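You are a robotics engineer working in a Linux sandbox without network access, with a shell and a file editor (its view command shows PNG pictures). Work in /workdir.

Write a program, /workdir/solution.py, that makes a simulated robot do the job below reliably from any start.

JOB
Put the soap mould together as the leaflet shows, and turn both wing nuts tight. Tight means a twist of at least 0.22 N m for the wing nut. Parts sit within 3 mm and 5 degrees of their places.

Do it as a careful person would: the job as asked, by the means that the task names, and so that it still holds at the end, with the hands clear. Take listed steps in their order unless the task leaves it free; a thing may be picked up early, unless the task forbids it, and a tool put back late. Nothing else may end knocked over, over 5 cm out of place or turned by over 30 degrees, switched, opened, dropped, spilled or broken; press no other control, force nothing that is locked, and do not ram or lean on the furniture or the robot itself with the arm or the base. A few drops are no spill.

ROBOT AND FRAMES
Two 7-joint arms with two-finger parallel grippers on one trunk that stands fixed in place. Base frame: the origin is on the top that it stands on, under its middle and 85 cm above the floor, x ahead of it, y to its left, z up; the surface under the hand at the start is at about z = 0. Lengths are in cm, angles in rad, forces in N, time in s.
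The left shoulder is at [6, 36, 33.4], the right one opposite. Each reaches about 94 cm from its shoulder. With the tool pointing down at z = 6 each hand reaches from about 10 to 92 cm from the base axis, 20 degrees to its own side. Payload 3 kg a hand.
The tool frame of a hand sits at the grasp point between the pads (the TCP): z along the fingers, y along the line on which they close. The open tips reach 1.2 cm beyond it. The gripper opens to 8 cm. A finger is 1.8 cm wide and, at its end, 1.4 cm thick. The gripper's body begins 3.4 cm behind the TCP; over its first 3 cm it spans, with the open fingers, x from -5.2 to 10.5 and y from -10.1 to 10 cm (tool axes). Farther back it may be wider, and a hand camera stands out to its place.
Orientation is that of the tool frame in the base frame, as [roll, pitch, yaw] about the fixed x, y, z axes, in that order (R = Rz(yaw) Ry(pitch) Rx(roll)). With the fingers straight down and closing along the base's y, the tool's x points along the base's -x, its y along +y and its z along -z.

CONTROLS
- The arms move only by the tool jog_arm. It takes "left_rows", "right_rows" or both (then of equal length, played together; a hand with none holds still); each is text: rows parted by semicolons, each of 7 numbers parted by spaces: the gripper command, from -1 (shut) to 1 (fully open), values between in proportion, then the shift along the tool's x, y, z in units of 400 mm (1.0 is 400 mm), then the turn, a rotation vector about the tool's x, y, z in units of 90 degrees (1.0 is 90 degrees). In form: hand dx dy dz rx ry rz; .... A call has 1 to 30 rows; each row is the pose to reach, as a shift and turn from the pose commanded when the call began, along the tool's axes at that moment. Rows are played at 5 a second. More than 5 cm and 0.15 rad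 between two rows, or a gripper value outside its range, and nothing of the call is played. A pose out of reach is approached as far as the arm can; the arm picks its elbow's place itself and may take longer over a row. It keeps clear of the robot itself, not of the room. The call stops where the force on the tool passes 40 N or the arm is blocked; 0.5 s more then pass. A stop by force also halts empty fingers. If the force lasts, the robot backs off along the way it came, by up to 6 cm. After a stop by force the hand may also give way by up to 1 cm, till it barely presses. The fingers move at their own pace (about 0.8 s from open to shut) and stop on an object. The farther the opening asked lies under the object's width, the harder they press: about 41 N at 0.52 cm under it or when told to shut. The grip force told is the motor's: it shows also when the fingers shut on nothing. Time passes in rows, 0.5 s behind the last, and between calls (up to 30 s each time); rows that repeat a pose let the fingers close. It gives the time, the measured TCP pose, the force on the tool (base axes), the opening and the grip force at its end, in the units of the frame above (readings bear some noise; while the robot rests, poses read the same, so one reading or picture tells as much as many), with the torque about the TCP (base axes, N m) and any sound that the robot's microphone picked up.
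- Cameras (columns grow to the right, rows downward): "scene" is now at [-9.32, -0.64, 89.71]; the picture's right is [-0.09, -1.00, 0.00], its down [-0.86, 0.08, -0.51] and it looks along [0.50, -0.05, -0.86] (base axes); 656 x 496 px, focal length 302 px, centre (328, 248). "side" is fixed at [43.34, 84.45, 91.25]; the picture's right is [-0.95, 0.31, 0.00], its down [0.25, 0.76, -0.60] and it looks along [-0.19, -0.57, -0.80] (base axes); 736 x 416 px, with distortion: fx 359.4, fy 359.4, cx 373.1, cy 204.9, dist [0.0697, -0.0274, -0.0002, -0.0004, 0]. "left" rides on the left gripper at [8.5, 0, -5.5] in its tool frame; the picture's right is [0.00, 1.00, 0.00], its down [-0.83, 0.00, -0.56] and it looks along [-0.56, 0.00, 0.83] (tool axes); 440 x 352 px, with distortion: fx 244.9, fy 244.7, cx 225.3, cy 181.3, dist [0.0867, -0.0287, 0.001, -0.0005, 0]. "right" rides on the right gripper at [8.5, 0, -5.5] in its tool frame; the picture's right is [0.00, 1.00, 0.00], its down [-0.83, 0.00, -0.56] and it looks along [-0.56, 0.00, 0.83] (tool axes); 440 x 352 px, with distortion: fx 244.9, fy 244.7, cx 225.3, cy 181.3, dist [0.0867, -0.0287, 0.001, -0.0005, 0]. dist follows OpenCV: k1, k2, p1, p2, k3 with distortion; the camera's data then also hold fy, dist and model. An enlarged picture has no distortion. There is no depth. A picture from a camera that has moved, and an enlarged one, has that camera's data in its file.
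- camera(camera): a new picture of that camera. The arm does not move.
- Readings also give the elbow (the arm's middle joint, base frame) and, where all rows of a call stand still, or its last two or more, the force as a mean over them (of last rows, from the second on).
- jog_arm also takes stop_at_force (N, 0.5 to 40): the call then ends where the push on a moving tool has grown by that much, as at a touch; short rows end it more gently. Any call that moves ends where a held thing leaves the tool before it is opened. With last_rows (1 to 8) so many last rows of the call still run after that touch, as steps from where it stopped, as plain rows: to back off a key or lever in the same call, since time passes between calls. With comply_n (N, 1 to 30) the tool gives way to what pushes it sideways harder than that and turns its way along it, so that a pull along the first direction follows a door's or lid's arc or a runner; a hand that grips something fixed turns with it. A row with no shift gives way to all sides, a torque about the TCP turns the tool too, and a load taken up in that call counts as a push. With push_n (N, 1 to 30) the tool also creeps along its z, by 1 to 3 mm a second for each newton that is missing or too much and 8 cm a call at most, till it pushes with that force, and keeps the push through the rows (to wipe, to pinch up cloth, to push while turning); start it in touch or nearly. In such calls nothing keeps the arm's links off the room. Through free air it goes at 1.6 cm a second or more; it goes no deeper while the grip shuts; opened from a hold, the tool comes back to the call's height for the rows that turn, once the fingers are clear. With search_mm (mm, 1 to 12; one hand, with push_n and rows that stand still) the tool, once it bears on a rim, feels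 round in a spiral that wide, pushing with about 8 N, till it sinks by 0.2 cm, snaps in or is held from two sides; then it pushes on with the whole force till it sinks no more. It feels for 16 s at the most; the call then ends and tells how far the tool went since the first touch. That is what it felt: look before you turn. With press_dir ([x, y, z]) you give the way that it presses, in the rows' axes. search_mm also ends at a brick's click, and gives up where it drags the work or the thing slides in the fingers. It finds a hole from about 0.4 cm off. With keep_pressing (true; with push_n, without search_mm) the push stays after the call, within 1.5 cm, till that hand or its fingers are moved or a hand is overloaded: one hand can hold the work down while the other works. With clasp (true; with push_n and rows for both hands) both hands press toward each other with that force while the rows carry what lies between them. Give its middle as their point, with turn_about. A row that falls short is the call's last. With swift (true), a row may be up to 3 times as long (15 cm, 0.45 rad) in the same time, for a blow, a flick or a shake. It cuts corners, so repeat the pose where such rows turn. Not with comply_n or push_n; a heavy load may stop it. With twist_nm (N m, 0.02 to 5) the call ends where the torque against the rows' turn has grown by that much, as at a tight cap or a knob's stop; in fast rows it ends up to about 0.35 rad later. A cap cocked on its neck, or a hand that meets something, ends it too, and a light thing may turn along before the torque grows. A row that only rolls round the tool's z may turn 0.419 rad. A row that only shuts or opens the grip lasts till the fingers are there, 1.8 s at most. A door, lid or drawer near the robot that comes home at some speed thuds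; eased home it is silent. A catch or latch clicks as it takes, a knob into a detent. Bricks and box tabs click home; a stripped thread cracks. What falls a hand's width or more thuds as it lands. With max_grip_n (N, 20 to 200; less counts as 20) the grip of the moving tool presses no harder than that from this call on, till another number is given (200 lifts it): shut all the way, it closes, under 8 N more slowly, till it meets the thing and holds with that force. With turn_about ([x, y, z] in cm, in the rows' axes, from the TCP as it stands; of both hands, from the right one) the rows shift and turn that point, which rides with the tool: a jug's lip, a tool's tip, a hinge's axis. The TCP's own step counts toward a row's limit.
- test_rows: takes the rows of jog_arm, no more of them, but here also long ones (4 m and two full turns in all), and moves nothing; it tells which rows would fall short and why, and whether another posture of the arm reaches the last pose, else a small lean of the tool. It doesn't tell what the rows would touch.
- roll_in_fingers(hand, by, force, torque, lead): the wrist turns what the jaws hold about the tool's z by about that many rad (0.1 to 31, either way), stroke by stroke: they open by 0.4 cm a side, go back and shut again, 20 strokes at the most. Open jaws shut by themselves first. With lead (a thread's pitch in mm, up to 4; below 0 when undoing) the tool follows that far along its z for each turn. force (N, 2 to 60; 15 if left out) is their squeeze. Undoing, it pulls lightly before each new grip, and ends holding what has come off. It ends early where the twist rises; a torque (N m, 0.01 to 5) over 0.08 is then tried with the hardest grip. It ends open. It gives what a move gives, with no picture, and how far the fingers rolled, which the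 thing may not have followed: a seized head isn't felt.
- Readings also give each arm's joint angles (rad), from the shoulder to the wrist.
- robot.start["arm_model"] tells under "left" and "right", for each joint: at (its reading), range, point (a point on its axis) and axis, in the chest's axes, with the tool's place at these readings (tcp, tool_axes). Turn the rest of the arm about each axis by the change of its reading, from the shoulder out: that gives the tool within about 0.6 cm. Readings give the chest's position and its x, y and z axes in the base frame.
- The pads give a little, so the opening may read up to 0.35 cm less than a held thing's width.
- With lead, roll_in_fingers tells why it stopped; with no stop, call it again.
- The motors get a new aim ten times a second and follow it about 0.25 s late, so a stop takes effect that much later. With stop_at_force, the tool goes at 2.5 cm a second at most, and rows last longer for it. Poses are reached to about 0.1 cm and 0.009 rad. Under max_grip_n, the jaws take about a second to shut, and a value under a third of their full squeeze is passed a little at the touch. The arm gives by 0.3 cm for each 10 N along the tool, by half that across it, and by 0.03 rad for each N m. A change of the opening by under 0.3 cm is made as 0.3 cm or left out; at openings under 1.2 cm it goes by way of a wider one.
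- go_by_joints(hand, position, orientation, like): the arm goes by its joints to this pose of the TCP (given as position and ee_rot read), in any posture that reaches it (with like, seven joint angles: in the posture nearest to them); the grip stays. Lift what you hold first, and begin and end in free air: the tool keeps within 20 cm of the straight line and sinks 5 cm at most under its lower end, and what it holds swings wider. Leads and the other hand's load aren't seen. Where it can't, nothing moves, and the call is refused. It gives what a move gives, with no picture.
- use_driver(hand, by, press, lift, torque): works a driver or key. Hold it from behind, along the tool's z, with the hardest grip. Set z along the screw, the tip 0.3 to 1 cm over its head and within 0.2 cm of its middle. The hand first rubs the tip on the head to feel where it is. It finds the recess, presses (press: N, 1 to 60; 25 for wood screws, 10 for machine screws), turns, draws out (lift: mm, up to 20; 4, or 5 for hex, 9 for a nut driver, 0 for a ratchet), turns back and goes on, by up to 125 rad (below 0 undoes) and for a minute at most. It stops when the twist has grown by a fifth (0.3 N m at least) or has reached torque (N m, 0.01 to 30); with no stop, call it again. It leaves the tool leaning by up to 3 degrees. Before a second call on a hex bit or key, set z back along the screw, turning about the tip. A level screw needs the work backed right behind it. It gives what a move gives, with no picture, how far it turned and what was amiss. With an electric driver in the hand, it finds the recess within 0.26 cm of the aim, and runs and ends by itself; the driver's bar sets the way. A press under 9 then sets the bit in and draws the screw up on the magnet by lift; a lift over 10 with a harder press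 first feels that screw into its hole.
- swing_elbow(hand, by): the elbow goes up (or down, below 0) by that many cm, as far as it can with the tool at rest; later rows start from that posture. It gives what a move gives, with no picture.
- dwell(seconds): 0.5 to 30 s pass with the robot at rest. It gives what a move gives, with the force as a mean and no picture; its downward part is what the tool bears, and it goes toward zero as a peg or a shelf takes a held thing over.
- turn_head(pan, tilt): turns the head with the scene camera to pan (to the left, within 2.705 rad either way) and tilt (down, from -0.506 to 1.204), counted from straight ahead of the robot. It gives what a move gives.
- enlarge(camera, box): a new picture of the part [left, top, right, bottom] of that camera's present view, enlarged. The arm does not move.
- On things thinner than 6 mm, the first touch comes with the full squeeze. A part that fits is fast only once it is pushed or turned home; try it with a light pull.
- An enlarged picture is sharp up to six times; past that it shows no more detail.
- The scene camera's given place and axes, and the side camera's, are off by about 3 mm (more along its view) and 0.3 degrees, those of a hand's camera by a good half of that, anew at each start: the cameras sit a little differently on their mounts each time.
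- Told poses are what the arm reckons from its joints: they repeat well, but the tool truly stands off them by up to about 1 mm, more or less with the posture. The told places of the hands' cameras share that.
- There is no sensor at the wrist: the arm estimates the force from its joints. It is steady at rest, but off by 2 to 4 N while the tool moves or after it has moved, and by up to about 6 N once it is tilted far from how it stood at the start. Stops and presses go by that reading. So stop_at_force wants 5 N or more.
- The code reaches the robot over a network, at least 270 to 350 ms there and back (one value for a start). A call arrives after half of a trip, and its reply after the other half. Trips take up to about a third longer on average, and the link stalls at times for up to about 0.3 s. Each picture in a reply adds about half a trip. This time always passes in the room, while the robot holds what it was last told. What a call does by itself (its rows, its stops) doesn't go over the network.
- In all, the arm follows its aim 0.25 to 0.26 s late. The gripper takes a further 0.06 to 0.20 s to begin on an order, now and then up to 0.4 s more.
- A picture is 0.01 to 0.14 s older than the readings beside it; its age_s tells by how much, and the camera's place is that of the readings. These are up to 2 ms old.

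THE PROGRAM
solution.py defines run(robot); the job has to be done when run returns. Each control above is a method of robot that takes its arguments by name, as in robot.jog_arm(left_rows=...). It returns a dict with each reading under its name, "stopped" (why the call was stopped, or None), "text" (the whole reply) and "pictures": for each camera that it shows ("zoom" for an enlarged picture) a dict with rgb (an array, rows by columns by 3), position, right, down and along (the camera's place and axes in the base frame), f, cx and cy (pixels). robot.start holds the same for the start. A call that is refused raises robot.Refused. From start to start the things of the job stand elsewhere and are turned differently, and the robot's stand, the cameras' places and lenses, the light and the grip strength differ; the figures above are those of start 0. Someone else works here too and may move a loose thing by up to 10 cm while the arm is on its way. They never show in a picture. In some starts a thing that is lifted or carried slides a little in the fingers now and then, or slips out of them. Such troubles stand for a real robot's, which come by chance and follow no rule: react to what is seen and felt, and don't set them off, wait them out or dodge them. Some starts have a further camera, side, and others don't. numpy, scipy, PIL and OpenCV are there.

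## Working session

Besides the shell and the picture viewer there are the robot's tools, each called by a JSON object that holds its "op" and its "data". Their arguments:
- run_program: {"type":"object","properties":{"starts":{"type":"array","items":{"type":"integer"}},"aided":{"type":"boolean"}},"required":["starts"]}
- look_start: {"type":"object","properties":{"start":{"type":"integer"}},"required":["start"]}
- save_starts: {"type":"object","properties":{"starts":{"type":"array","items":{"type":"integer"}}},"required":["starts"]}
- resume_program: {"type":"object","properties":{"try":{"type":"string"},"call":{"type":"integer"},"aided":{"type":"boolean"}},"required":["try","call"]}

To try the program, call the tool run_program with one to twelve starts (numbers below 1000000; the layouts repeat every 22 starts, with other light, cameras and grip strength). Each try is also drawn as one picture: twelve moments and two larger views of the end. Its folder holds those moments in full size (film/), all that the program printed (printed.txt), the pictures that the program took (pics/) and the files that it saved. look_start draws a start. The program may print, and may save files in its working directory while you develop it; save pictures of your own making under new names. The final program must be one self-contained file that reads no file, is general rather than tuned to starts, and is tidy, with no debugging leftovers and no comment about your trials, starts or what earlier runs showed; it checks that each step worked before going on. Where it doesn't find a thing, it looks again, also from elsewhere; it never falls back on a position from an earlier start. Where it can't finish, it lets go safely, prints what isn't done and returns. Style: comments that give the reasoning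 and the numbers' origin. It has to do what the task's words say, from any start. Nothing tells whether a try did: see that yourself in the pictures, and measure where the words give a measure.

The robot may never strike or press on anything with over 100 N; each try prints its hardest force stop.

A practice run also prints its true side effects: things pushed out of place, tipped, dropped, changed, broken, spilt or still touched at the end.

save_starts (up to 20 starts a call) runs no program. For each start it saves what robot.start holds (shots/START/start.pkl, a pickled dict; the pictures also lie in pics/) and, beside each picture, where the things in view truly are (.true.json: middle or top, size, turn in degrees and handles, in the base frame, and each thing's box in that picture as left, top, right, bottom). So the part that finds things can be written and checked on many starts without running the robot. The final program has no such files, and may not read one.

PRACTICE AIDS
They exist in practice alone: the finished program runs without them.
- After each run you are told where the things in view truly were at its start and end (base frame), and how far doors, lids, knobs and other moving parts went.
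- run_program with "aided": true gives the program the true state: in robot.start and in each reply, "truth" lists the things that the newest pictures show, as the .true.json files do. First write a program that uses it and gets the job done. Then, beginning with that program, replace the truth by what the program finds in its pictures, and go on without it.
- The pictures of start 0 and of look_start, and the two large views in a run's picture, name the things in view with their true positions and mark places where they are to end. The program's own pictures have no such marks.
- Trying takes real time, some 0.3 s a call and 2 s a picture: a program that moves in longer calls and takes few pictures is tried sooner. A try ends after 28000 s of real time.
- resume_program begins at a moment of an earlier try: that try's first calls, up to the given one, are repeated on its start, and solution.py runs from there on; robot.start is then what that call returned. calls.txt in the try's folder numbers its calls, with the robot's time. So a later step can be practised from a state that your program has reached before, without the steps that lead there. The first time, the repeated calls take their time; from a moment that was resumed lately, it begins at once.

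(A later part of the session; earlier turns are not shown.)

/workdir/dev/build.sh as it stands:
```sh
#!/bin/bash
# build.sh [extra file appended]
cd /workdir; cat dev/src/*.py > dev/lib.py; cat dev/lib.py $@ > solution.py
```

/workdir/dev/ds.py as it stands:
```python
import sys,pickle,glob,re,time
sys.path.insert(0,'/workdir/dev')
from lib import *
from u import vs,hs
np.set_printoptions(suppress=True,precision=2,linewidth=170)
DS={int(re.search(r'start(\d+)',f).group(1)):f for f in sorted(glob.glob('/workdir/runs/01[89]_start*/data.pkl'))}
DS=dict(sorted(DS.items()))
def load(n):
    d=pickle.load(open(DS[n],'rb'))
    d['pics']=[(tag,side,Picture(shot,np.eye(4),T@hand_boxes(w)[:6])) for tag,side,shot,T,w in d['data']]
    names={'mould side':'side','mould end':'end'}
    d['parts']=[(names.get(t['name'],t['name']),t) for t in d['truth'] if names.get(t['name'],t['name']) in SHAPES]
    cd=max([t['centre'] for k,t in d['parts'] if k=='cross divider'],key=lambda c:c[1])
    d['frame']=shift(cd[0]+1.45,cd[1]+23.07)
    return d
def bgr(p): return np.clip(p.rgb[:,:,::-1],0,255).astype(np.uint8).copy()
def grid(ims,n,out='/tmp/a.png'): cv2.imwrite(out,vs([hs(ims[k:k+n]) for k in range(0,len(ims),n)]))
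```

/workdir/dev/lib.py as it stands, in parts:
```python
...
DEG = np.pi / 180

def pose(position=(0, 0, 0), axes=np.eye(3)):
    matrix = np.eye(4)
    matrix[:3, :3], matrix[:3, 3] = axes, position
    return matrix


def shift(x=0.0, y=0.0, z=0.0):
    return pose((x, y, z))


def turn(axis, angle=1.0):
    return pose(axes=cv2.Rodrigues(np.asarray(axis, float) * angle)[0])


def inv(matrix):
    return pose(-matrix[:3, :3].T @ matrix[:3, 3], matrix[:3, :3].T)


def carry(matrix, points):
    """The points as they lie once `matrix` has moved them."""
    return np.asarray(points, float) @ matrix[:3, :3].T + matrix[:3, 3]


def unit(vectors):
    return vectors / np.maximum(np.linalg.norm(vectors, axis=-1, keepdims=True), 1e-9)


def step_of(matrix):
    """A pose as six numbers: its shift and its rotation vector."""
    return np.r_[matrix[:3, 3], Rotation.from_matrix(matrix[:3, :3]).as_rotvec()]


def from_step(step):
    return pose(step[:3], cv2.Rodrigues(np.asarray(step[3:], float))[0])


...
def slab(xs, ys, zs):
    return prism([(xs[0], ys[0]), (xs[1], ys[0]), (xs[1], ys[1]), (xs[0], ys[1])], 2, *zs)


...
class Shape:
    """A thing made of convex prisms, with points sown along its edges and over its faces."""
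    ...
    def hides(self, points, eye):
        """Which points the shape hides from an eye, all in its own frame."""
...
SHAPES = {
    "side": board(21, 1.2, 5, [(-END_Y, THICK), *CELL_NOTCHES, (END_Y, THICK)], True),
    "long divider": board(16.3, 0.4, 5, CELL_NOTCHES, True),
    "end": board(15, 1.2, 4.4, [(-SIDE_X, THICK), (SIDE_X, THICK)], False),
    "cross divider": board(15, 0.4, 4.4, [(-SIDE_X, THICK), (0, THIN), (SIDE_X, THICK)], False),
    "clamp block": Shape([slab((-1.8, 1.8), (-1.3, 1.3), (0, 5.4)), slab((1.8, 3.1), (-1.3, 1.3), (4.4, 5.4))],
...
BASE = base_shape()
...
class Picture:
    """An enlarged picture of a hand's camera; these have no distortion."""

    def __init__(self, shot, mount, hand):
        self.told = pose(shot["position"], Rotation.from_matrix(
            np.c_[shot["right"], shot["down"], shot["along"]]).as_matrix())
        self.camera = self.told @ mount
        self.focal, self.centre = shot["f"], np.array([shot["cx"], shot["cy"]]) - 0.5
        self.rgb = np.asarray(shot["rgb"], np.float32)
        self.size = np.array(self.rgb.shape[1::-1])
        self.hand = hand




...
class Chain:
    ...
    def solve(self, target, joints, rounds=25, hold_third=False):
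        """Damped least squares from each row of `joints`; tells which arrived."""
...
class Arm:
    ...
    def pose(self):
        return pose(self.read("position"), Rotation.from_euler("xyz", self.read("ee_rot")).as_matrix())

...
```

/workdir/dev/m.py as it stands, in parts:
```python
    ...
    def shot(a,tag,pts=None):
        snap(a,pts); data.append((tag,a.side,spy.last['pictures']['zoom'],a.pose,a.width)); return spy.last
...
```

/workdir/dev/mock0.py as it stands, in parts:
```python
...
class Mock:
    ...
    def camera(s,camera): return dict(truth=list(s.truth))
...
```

View /tmp/a.png

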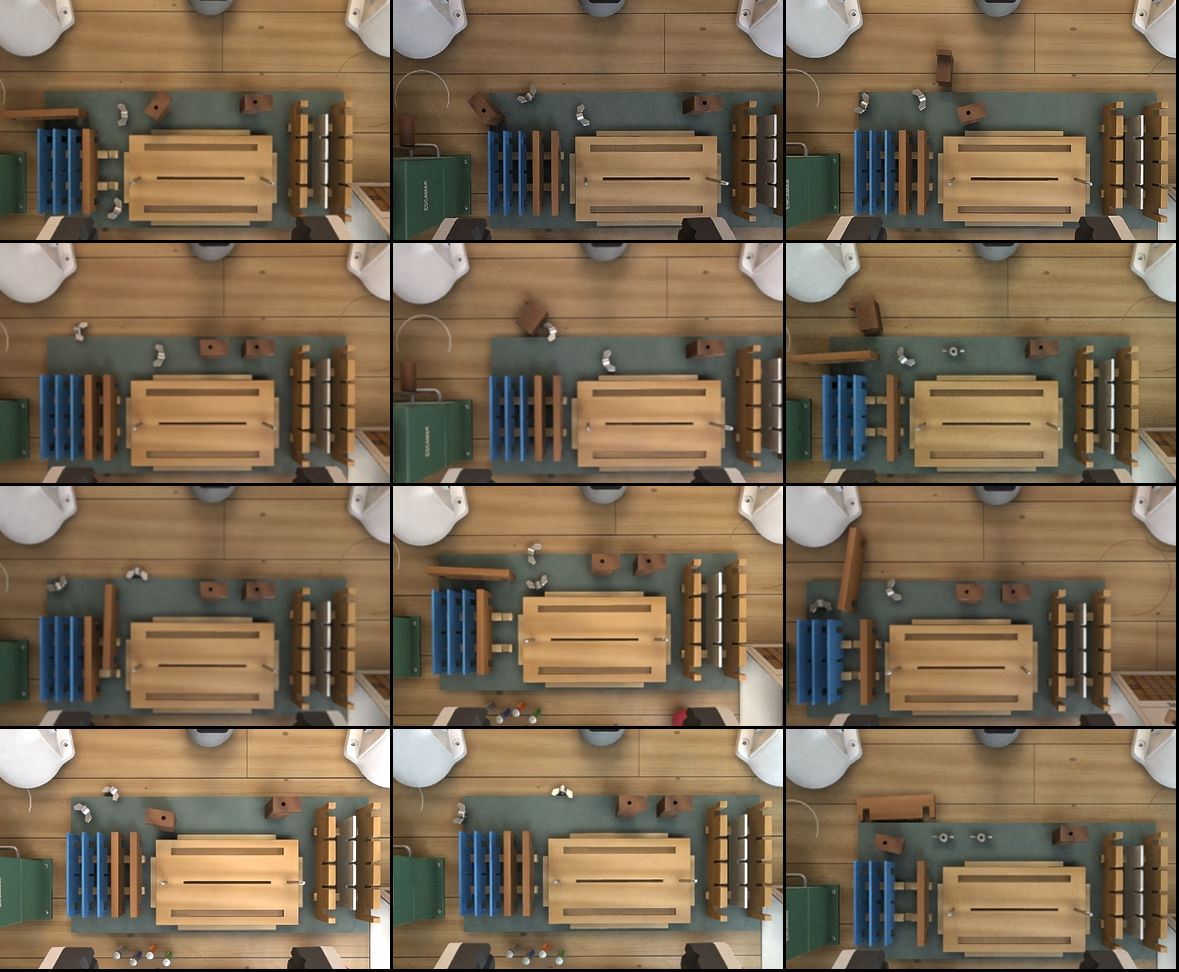

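```bash
cd /workdir && cat > dev/src/30_vision.py <<'EOF'
# ----------------------------------------------------------------------------
# Pictures, and fitting a shape's edges to them
# ----------------------------------------------------------------------------

CUBE = Shape([slab((-1, 1), (-1, 1), (-1, 1))], 1)


class Picture:
    """An enlarged picture of a hand's camera; these have no distortion."""

    def __init__(self, shot, mount, fingers):
        self.told = pose(shot["position"], Rotation.from_matrix(
            np.c_[shot["right"], shot["down"], shot["along"]]).as_matrix())
        self.camera = self.told @ mount
        self.focal, self.centre = shot["f"], np.array([shot["cx"], shot["cy"]]) - 0.5
        self.rgb = cv2.GaussianBlur(np.asarray(shot["rgb"], np.float32), (0, 0), 0.7)
        self.size = np.array(self.rgb.shape[1::-1])
        self.fingers = [(CUBE, finger) for finger in fingers]

    @property
    def eye(self):
        return self.camera[:3, 3]

    def pixels(self, local):
        """Where points given in the camera's own frame show."""
        return self.focal * local[..., :2] / np.maximum(local[..., 2:], 0.5) + self.centre

    def project(self, points):
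        return self.pixels(carry(inv(self.camera), points))

    def scale(self, point):
        """Pixels for a cm at a point."""
        return self.focal / max(carry(inv(self.camera), point)[2], 5)

    def shows(self, pixels):
        return ((pixels > 3) & (pixels < self.size - 4)).all(-1)

    def colours(self, pixels):
        if not pixels.size:
            return np.zeros((*pixels.shape[:-1], 3))
        flat = pixels.reshape(len(pixels), -1, 2).astype(np.float32)
        found = cv2.remap(self.rgb, flat, None, cv2.INTER_LINEAR, borderMode=cv2.BORDER_REPLICATE)
        return found.reshape(*pixels.shape[:-1], 3)

    def sees(self, points, hiders):
        """Which points are in the picture and behind none of `hiders`, pairs of shape and pose."""
        seen = self.shows(self.project(points))
        for shape, where in [*hiders, *self.fingers]:
            back = np.linalg.inv(where)
            seen[seen] = ~shape.hides(carry(back, points[seen]), carry(back, self.eye))
        return seen

    def edges_of(self, shape, where, hiders):
        """The shape's edge points that show, and the direction across each in the picture."""
        facing = (shape.faces * (carry(inv(where), self.eye) - shape.points)[:, None]).sum(2) > 0
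        index = np.flatnonzero(~shape.smooth | (facing[:, 0] != facing[:, 1]))
        index = index[self.sees(carry(where, shape.points[index]), [(shape, where), *hiders])]
        points = shape.points[index]
        along = unit(self.project(carry(where, points + 0.01 * shape.ways[index])) - self.project(carry(where, points)))
        return points, along[:, ::-1] * (-1, 1)

    def find_edges(self, pixels, across, reach):
        """How far across from each pixel the likeliest edge lies, and how clear it is (0 to 1)."""
        steps = np.arange(-np.ceil(reach) - 2, np.ceil(reach) + 3)
        aside = np.array([-2, 0, 2])[:, None, None] * (across[:, ::-1] * (-1, 1))[:, None, None]
        profile = self.colours(pixels[:, None, None] + aside + steps[:, None] * across[:, None, None]).mean(1)
        # Contrast counts against the brightness, so that edges in shade weigh the same.
        slope = np.linalg.norm(profile[:, 2:] - profile[:, :-2], axis=2) / (profile.mean((1, 2))[:, None] + 25)
        before, peak, after = slope[:, :-2], slope[:, 1:-1], slope[:, 2:]
        offset = steps[2:-2] + np.clip(0.5 * (after - before) / np.maximum(2 * peak - before - after, 1e-6), -1, 1)
        clear = np.where((peak >= before) & (peak > after), np.clip((peak - 0.04) / (peak + 0.04), 0, 1), 0)
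        best = np.arange(len(pixels)), (clear / (1 + (1.5 * offset / reach) ** 2)).argmax(1)
        return offset[best], clear[best]


def fit_edges(shape, pictures, seen_from, slack, hiders=(), reach=0.3):
    """Finds the values that lay a shape's edges on those in the pictures.

    `seen_from(values)` gives the shape's pose in each camera's frame; `slack` is how far each value
    may be expected to lie from zero, and `reach` how many cm the edges may be off at first.
    """
    slack = np.asarray(slack, float)
    values = np.zeros(len(slack))
    for narrow in (1, 0.6, 0.35, 0.2, 0.1):
        matches = []
        for picture, local in zip(pictures, seen_from(values)):
            where = picture.camera @ local
            scale = picture.scale(carry(where, shape.middle))
            points, across = picture.edges_of(shape, where, hiders)
            pixels, span = picture.pixels(carry(local, points)), max(2.0, narrow * reach * scale)
            offset, clear = picture.find_edges(pixels, across, span)
            # Neighbours on an edge err together: a picture counts for 30 points at most.
            trust = clear / (0.4 + 0.01 * scale) ** 2 * min(1, 30 / max(len(points), 1))
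            matches.append((points, across, (pixels * across).sum(1) + offset, trust, np.full(len(points), span / 3)))

        def misses(values):
            return np.concatenate([(picture.pixels(carry(local, points)) * across).sum(1) - found for
                                   picture, local, (points, across, found, _, _) in zip(pictures, seen_from(values), matches)])

        trust, tolerance = (np.concatenate([match[k] for match in matches]) for k in (3, 4))
        for loosen in (3, 1.5, 1):
            miss = misses(values)
            slopes = np.array([misses(values + 1e-4 * step) - miss for step in np.eye(len(values))]) / 1e-4
            weighted = slopes * trust / (1 + (miss / (loosen * tolerance)) ** 2)
            values = values - np.linalg.solve(weighted @ slopes.T + np.diag(slack ** -2), weighted @ miss + values / slack ** 2)
    return values


def fit_pose(shape, guess, pictures, slack, hiders=(), reach=0.3):
    """The pose near `guess` that fits the pictures; `slack` is along and about the shape's own axes."""
    def placed(values):
        return guess @ pose(shape.middle) @ from_step(values[:6]) @ pose(-shape.middle)

    # The arm stands up to 1 mm off, differently from one place to the next. The newest picture
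    # rules, as the hand acts from there; the older ones may shift a little.
    def seen_from(values):
        shifts = np.r_[values[6:], 0, 0].reshape(-1, 2)
        return [shift(*moved) @ inv(picture.camera) @ placed(values) for picture, moved in zip(pictures, shifts)]

    return placed(fit_edges(shape, pictures, seen_from, [*slack] + [0.06] * (2 * len(pictures) - 2), hiders, reach))


def edge_support(shape, where, picture, hiders=()):
    """For each of a shape's edge points in view, how well an edge of the picture lies on it (0 to 1)."""
    points, across = picture.edges_of(shape, where, hiders)
    near = 1 + 0.04 * picture.scale(carry(where, shape.middle))
    offset, clear = picture.find_edges(picture.project(carry(where, points)), across, near)
    return clear * np.clip(2 - 2 * np.abs(offset) / near, 0, 1)


EOF
cat >> dev/ds.py <<'EOF'
def draw(p,items,hiders=(),k=2,crop=None):
    im=cv2.resize(bgr(p),None,fx=k,fy=k,interpolation=cv2.INTER_CUBIC)
    for shape,where in items:
        h=[x for x in hiders if x[1] is not where]
        pts,ac=p.edges_of(shape,where,h); s=edge_support(shape,where,p,h)
        for (u,v),g in zip((p.project(carry(where,pts))+.5)*k-.5,s):
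            cv2.circle(im,(int(round(u*16)),int(round(v*16))),14,(0,255,0) if g>.2 else (0,0,255),-1,cv2.LINE_AA,4)
    return im
def guess_of(kind,t):
    return pose(t['centre'])@turn(Z,t['yaw']*DEG)@pose(-SHAPES[kind].middle)
EOF
dev/build.sh; cat > /tmp/t.py <<'EOF'
from ds import *
for n in (0,1,2,3):
    d=load(n)
    for side in ('left','right'):
        P=[p for tag,s,p in d['pics'] if s==side and tag in('base','over')]
        t=time.time()
        def sf(v): return [inv(p.told@from_step(v[:6]))@d['frame']@from_step(v[6:12]) for p in P]
        v=fit_edges(BASE,P,sf,[.2]*3+[.004]*3+[1,1,.05,.002,.002,.05],reach=.5)
        F=d['frame']@from_step(v[6:12])
        print(n,side,len(P),'mount',v[:3],(v[3:6]/DEG),'base',F[:3,3].round(3),(v[9:]/DEG),'%.2fs'%(time.time()-t))
        for p in P:
            p.camera=p.told@from_step(v[:6])
            G=fit_pose(BASE,F,[p],[.3,.3,.3,.02,.02,.02]); print('     ',step_of(inv(F)@G)*[1,1,1,57,57,57],edge_support(BASE,G,p).mean().round(2))
        if n==1 and side=='left': grid([draw(p,[(BASE,F)],k=1.5) for p in P[1:3]],2)
EOF
cd dev && python /tmp/t.py 2>&1 || PYTHONPATH=/workdir/dev python /tmp/t.py
```

```text
Traceback (most recent call last):
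  File "/tmp/t.py", line 1, in <module>
    from ds import *
ModuleNotFoundError: No module named 'ds'Traceback (most recent call last):
  File "/tmp/t.py", line 1, in <module>
    from ds import *
  File "/workdir/dev/ds.py", line 3, in <module>
    from lib import *
  File "/workdir/dev/lib.py", line 5, in <module>
    import cv2
ModuleNotFoundError: No module named 'cv2'
```

```bash
cd /workdir && cat > dev/py <<'EOF'
#!/bin/bash
/workdir/dev/build.sh $EXTRA
PYTHONPATH=/workdir/dev:$PYTHONPATH python "$@"
EOF
chmod +x dev/py; dev/py /tmp/t.py
```

```text
0 left 4 mount [-0.02  0.2  -0.08] [ 0.18  0.02 -0.09] base [31.74  3.28 -0.04] [-0.02  0.03 -0.13] 0.09s
      [ 0.04  0.01 -0.06 -0.21 -0.24 -0.01] 0.73
      [-0.02  0.02  0.04  0.19  0.46  0.04] 0.73
      [ 0.05 -0.02 -0.1   0.05 -0.42 -0.04] 0.65
      [ 0.02 -0.01 -0.02 -0.11 -0.07  0.  ] 0.62
0 right 4 mount [-0.    0.08 -0.04] [ 0.13  0.05 -0.05] base [31.82  3.21 -0.03] [ 0.01 -0.06 -0.04] 0.10s
      [-0.   -0.   -0.01 -0.02 -0.02  0.01] 0.68
      [-0.01  0.02  0.02  0.16 -0.06  0.04] 0.66
      [ 0.   -0.01 -0.02 -0.07 -0.11  0.01] 0.72
      [ 0.02 -0.    0.01 -0.09 -0.14  0.01] 0.72
1 left 4 mount [-0.    0.38  0.06] [0.14 0.03 0.14] base [36.64 -1.75 -0.03] [-0.01  0.03 -0.01] 0.10s
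      [ 0.02 -0.03  0.02 -0.15 -0.1  -0.04] 0.72
      [-0.01  0.02 -0.01 -0.06  0.26 -0.04] 0.76
      [ 0.   -0.   -0.    0.12  0.01  0.05] 0.75
      [ 0.    0.    0.01 -0.16 -0.01  0.  ] 0.74
1 right 4 mount [0.03 0.01 0.05] [ 0.17 -0.04  0.06] base [36.76 -1.73 -0.02] [-0.02 -0.01 -0.24] 0.11s
      [-0.02 -0.02 -0.    0.02  0.03 -0.02] 0.66
      [ 0.01 -0.06  0.05 -0.07  0.01 -0.  ] 0.71
      [0.   0.08 0.04 0.29 0.08 0.01] 0.74
      [ 0.    0.01  0.01 -0.14 -0.03  0.03] 0.72
2 left 4 mount [ 0.1   0.14 -0.3 ] [0.05 0.08 0.07] base [36.72  8.17 -0.03] [-0.01  0.01  0.12] 0.10s
      [ 0.02  0.03 -0.08 -0.02 -0.06  0.07] 0.78
      [-0.   -0.06 -0.01  0.07  0.11  0.02] 0.75
      [ 0.01  0.02 -0.03  0.06 -0.06  0.01] 0.75
      [-0.    0.   -0.01 -0.02 -0.01  0.01] 0.75
2 right 4 mount [0.05 0.16 0.04] [ 0.32  0.1  -0.04] base [36.65  8.23 -0.02] [-0.02  0.01  0.11] 0.11s
      [-0.03 -0.03  0.03 -0.07  0.64 -0.01] 0.7
      [ 0.03  0.   -0.08  0.1  -0.26  0.1 ] 0.73
      [ 0.01  0.01  0.05  0.06 -0.14 -0.08] 0.69
      [ 0.03  0.04 -0.02 -0.33 -0.23  0.02] 0.68
3 left 4 mount [-0.01  0.3  -0.25] [ 0.14 -0.11 -0.01] base [36.79  3.24 -0.06] [0.01 0.   0.08] 0.11s
      [ 0.02  0.05 -0.05 -0.18 -0.17  0.  ] 0.76
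      [ 0.01 -0.   -0.04 -0.01 -0.09 -0.01] 0.73
      [ 0.   -0.    0.    0.14 -0.03 -0.01] 0.78
      [ 0.    0.01  0.01 -0.06 -0.    0.02] 0.76
3 right 3 mount [-0.23  0.13 -0.07] [ 0.04 -0.03  0.01] base [36.8   3.13 -0.02] [-0.01 -0.02 -0.1 ] 0.08s
      [ 0.01  0.01 -0.02  0.01 -0.06 -0.02] 0.72
      [ 0.01 -0.   -0.02  0.04 -0.23  0.02] 0.78
      [ 0.02 -0.01 -0.05 -0.46 -0.19 -0.05] 0.73
```

View /tmp/a.png

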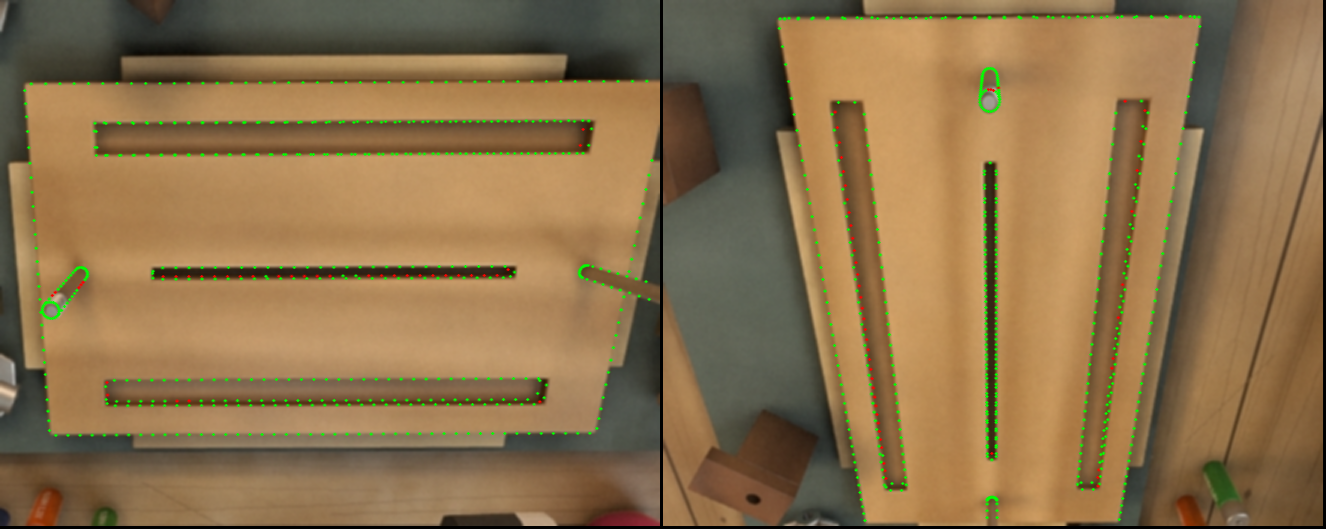

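```bash
cd /workdir && ls dev dev/src && wc -l dev/src/*
```

```text
dev:
build.sh
ds.py
e1.py
lib.py
m.py
mock0.py
py
src
tile.py
u.py
x0.py
x1.py

dev/src:
00_head.py
10_geometry.py
20_shapes.py
25_bench.py
30_vision.py
40_chain.py
50_arm.py
55_eyes.py
    7 dev/src/00_head.py
   73 dev/src/10_geometry.py
  181 dev/src/20_shapes.py
   73 dev/src/25_bench.py
  130 dev/src/30_vision.py
  104 dev/src/40_chain.py
  185 dev/src/50_arm.py
   65 dev/src/55_eyes.py
  818 total
```

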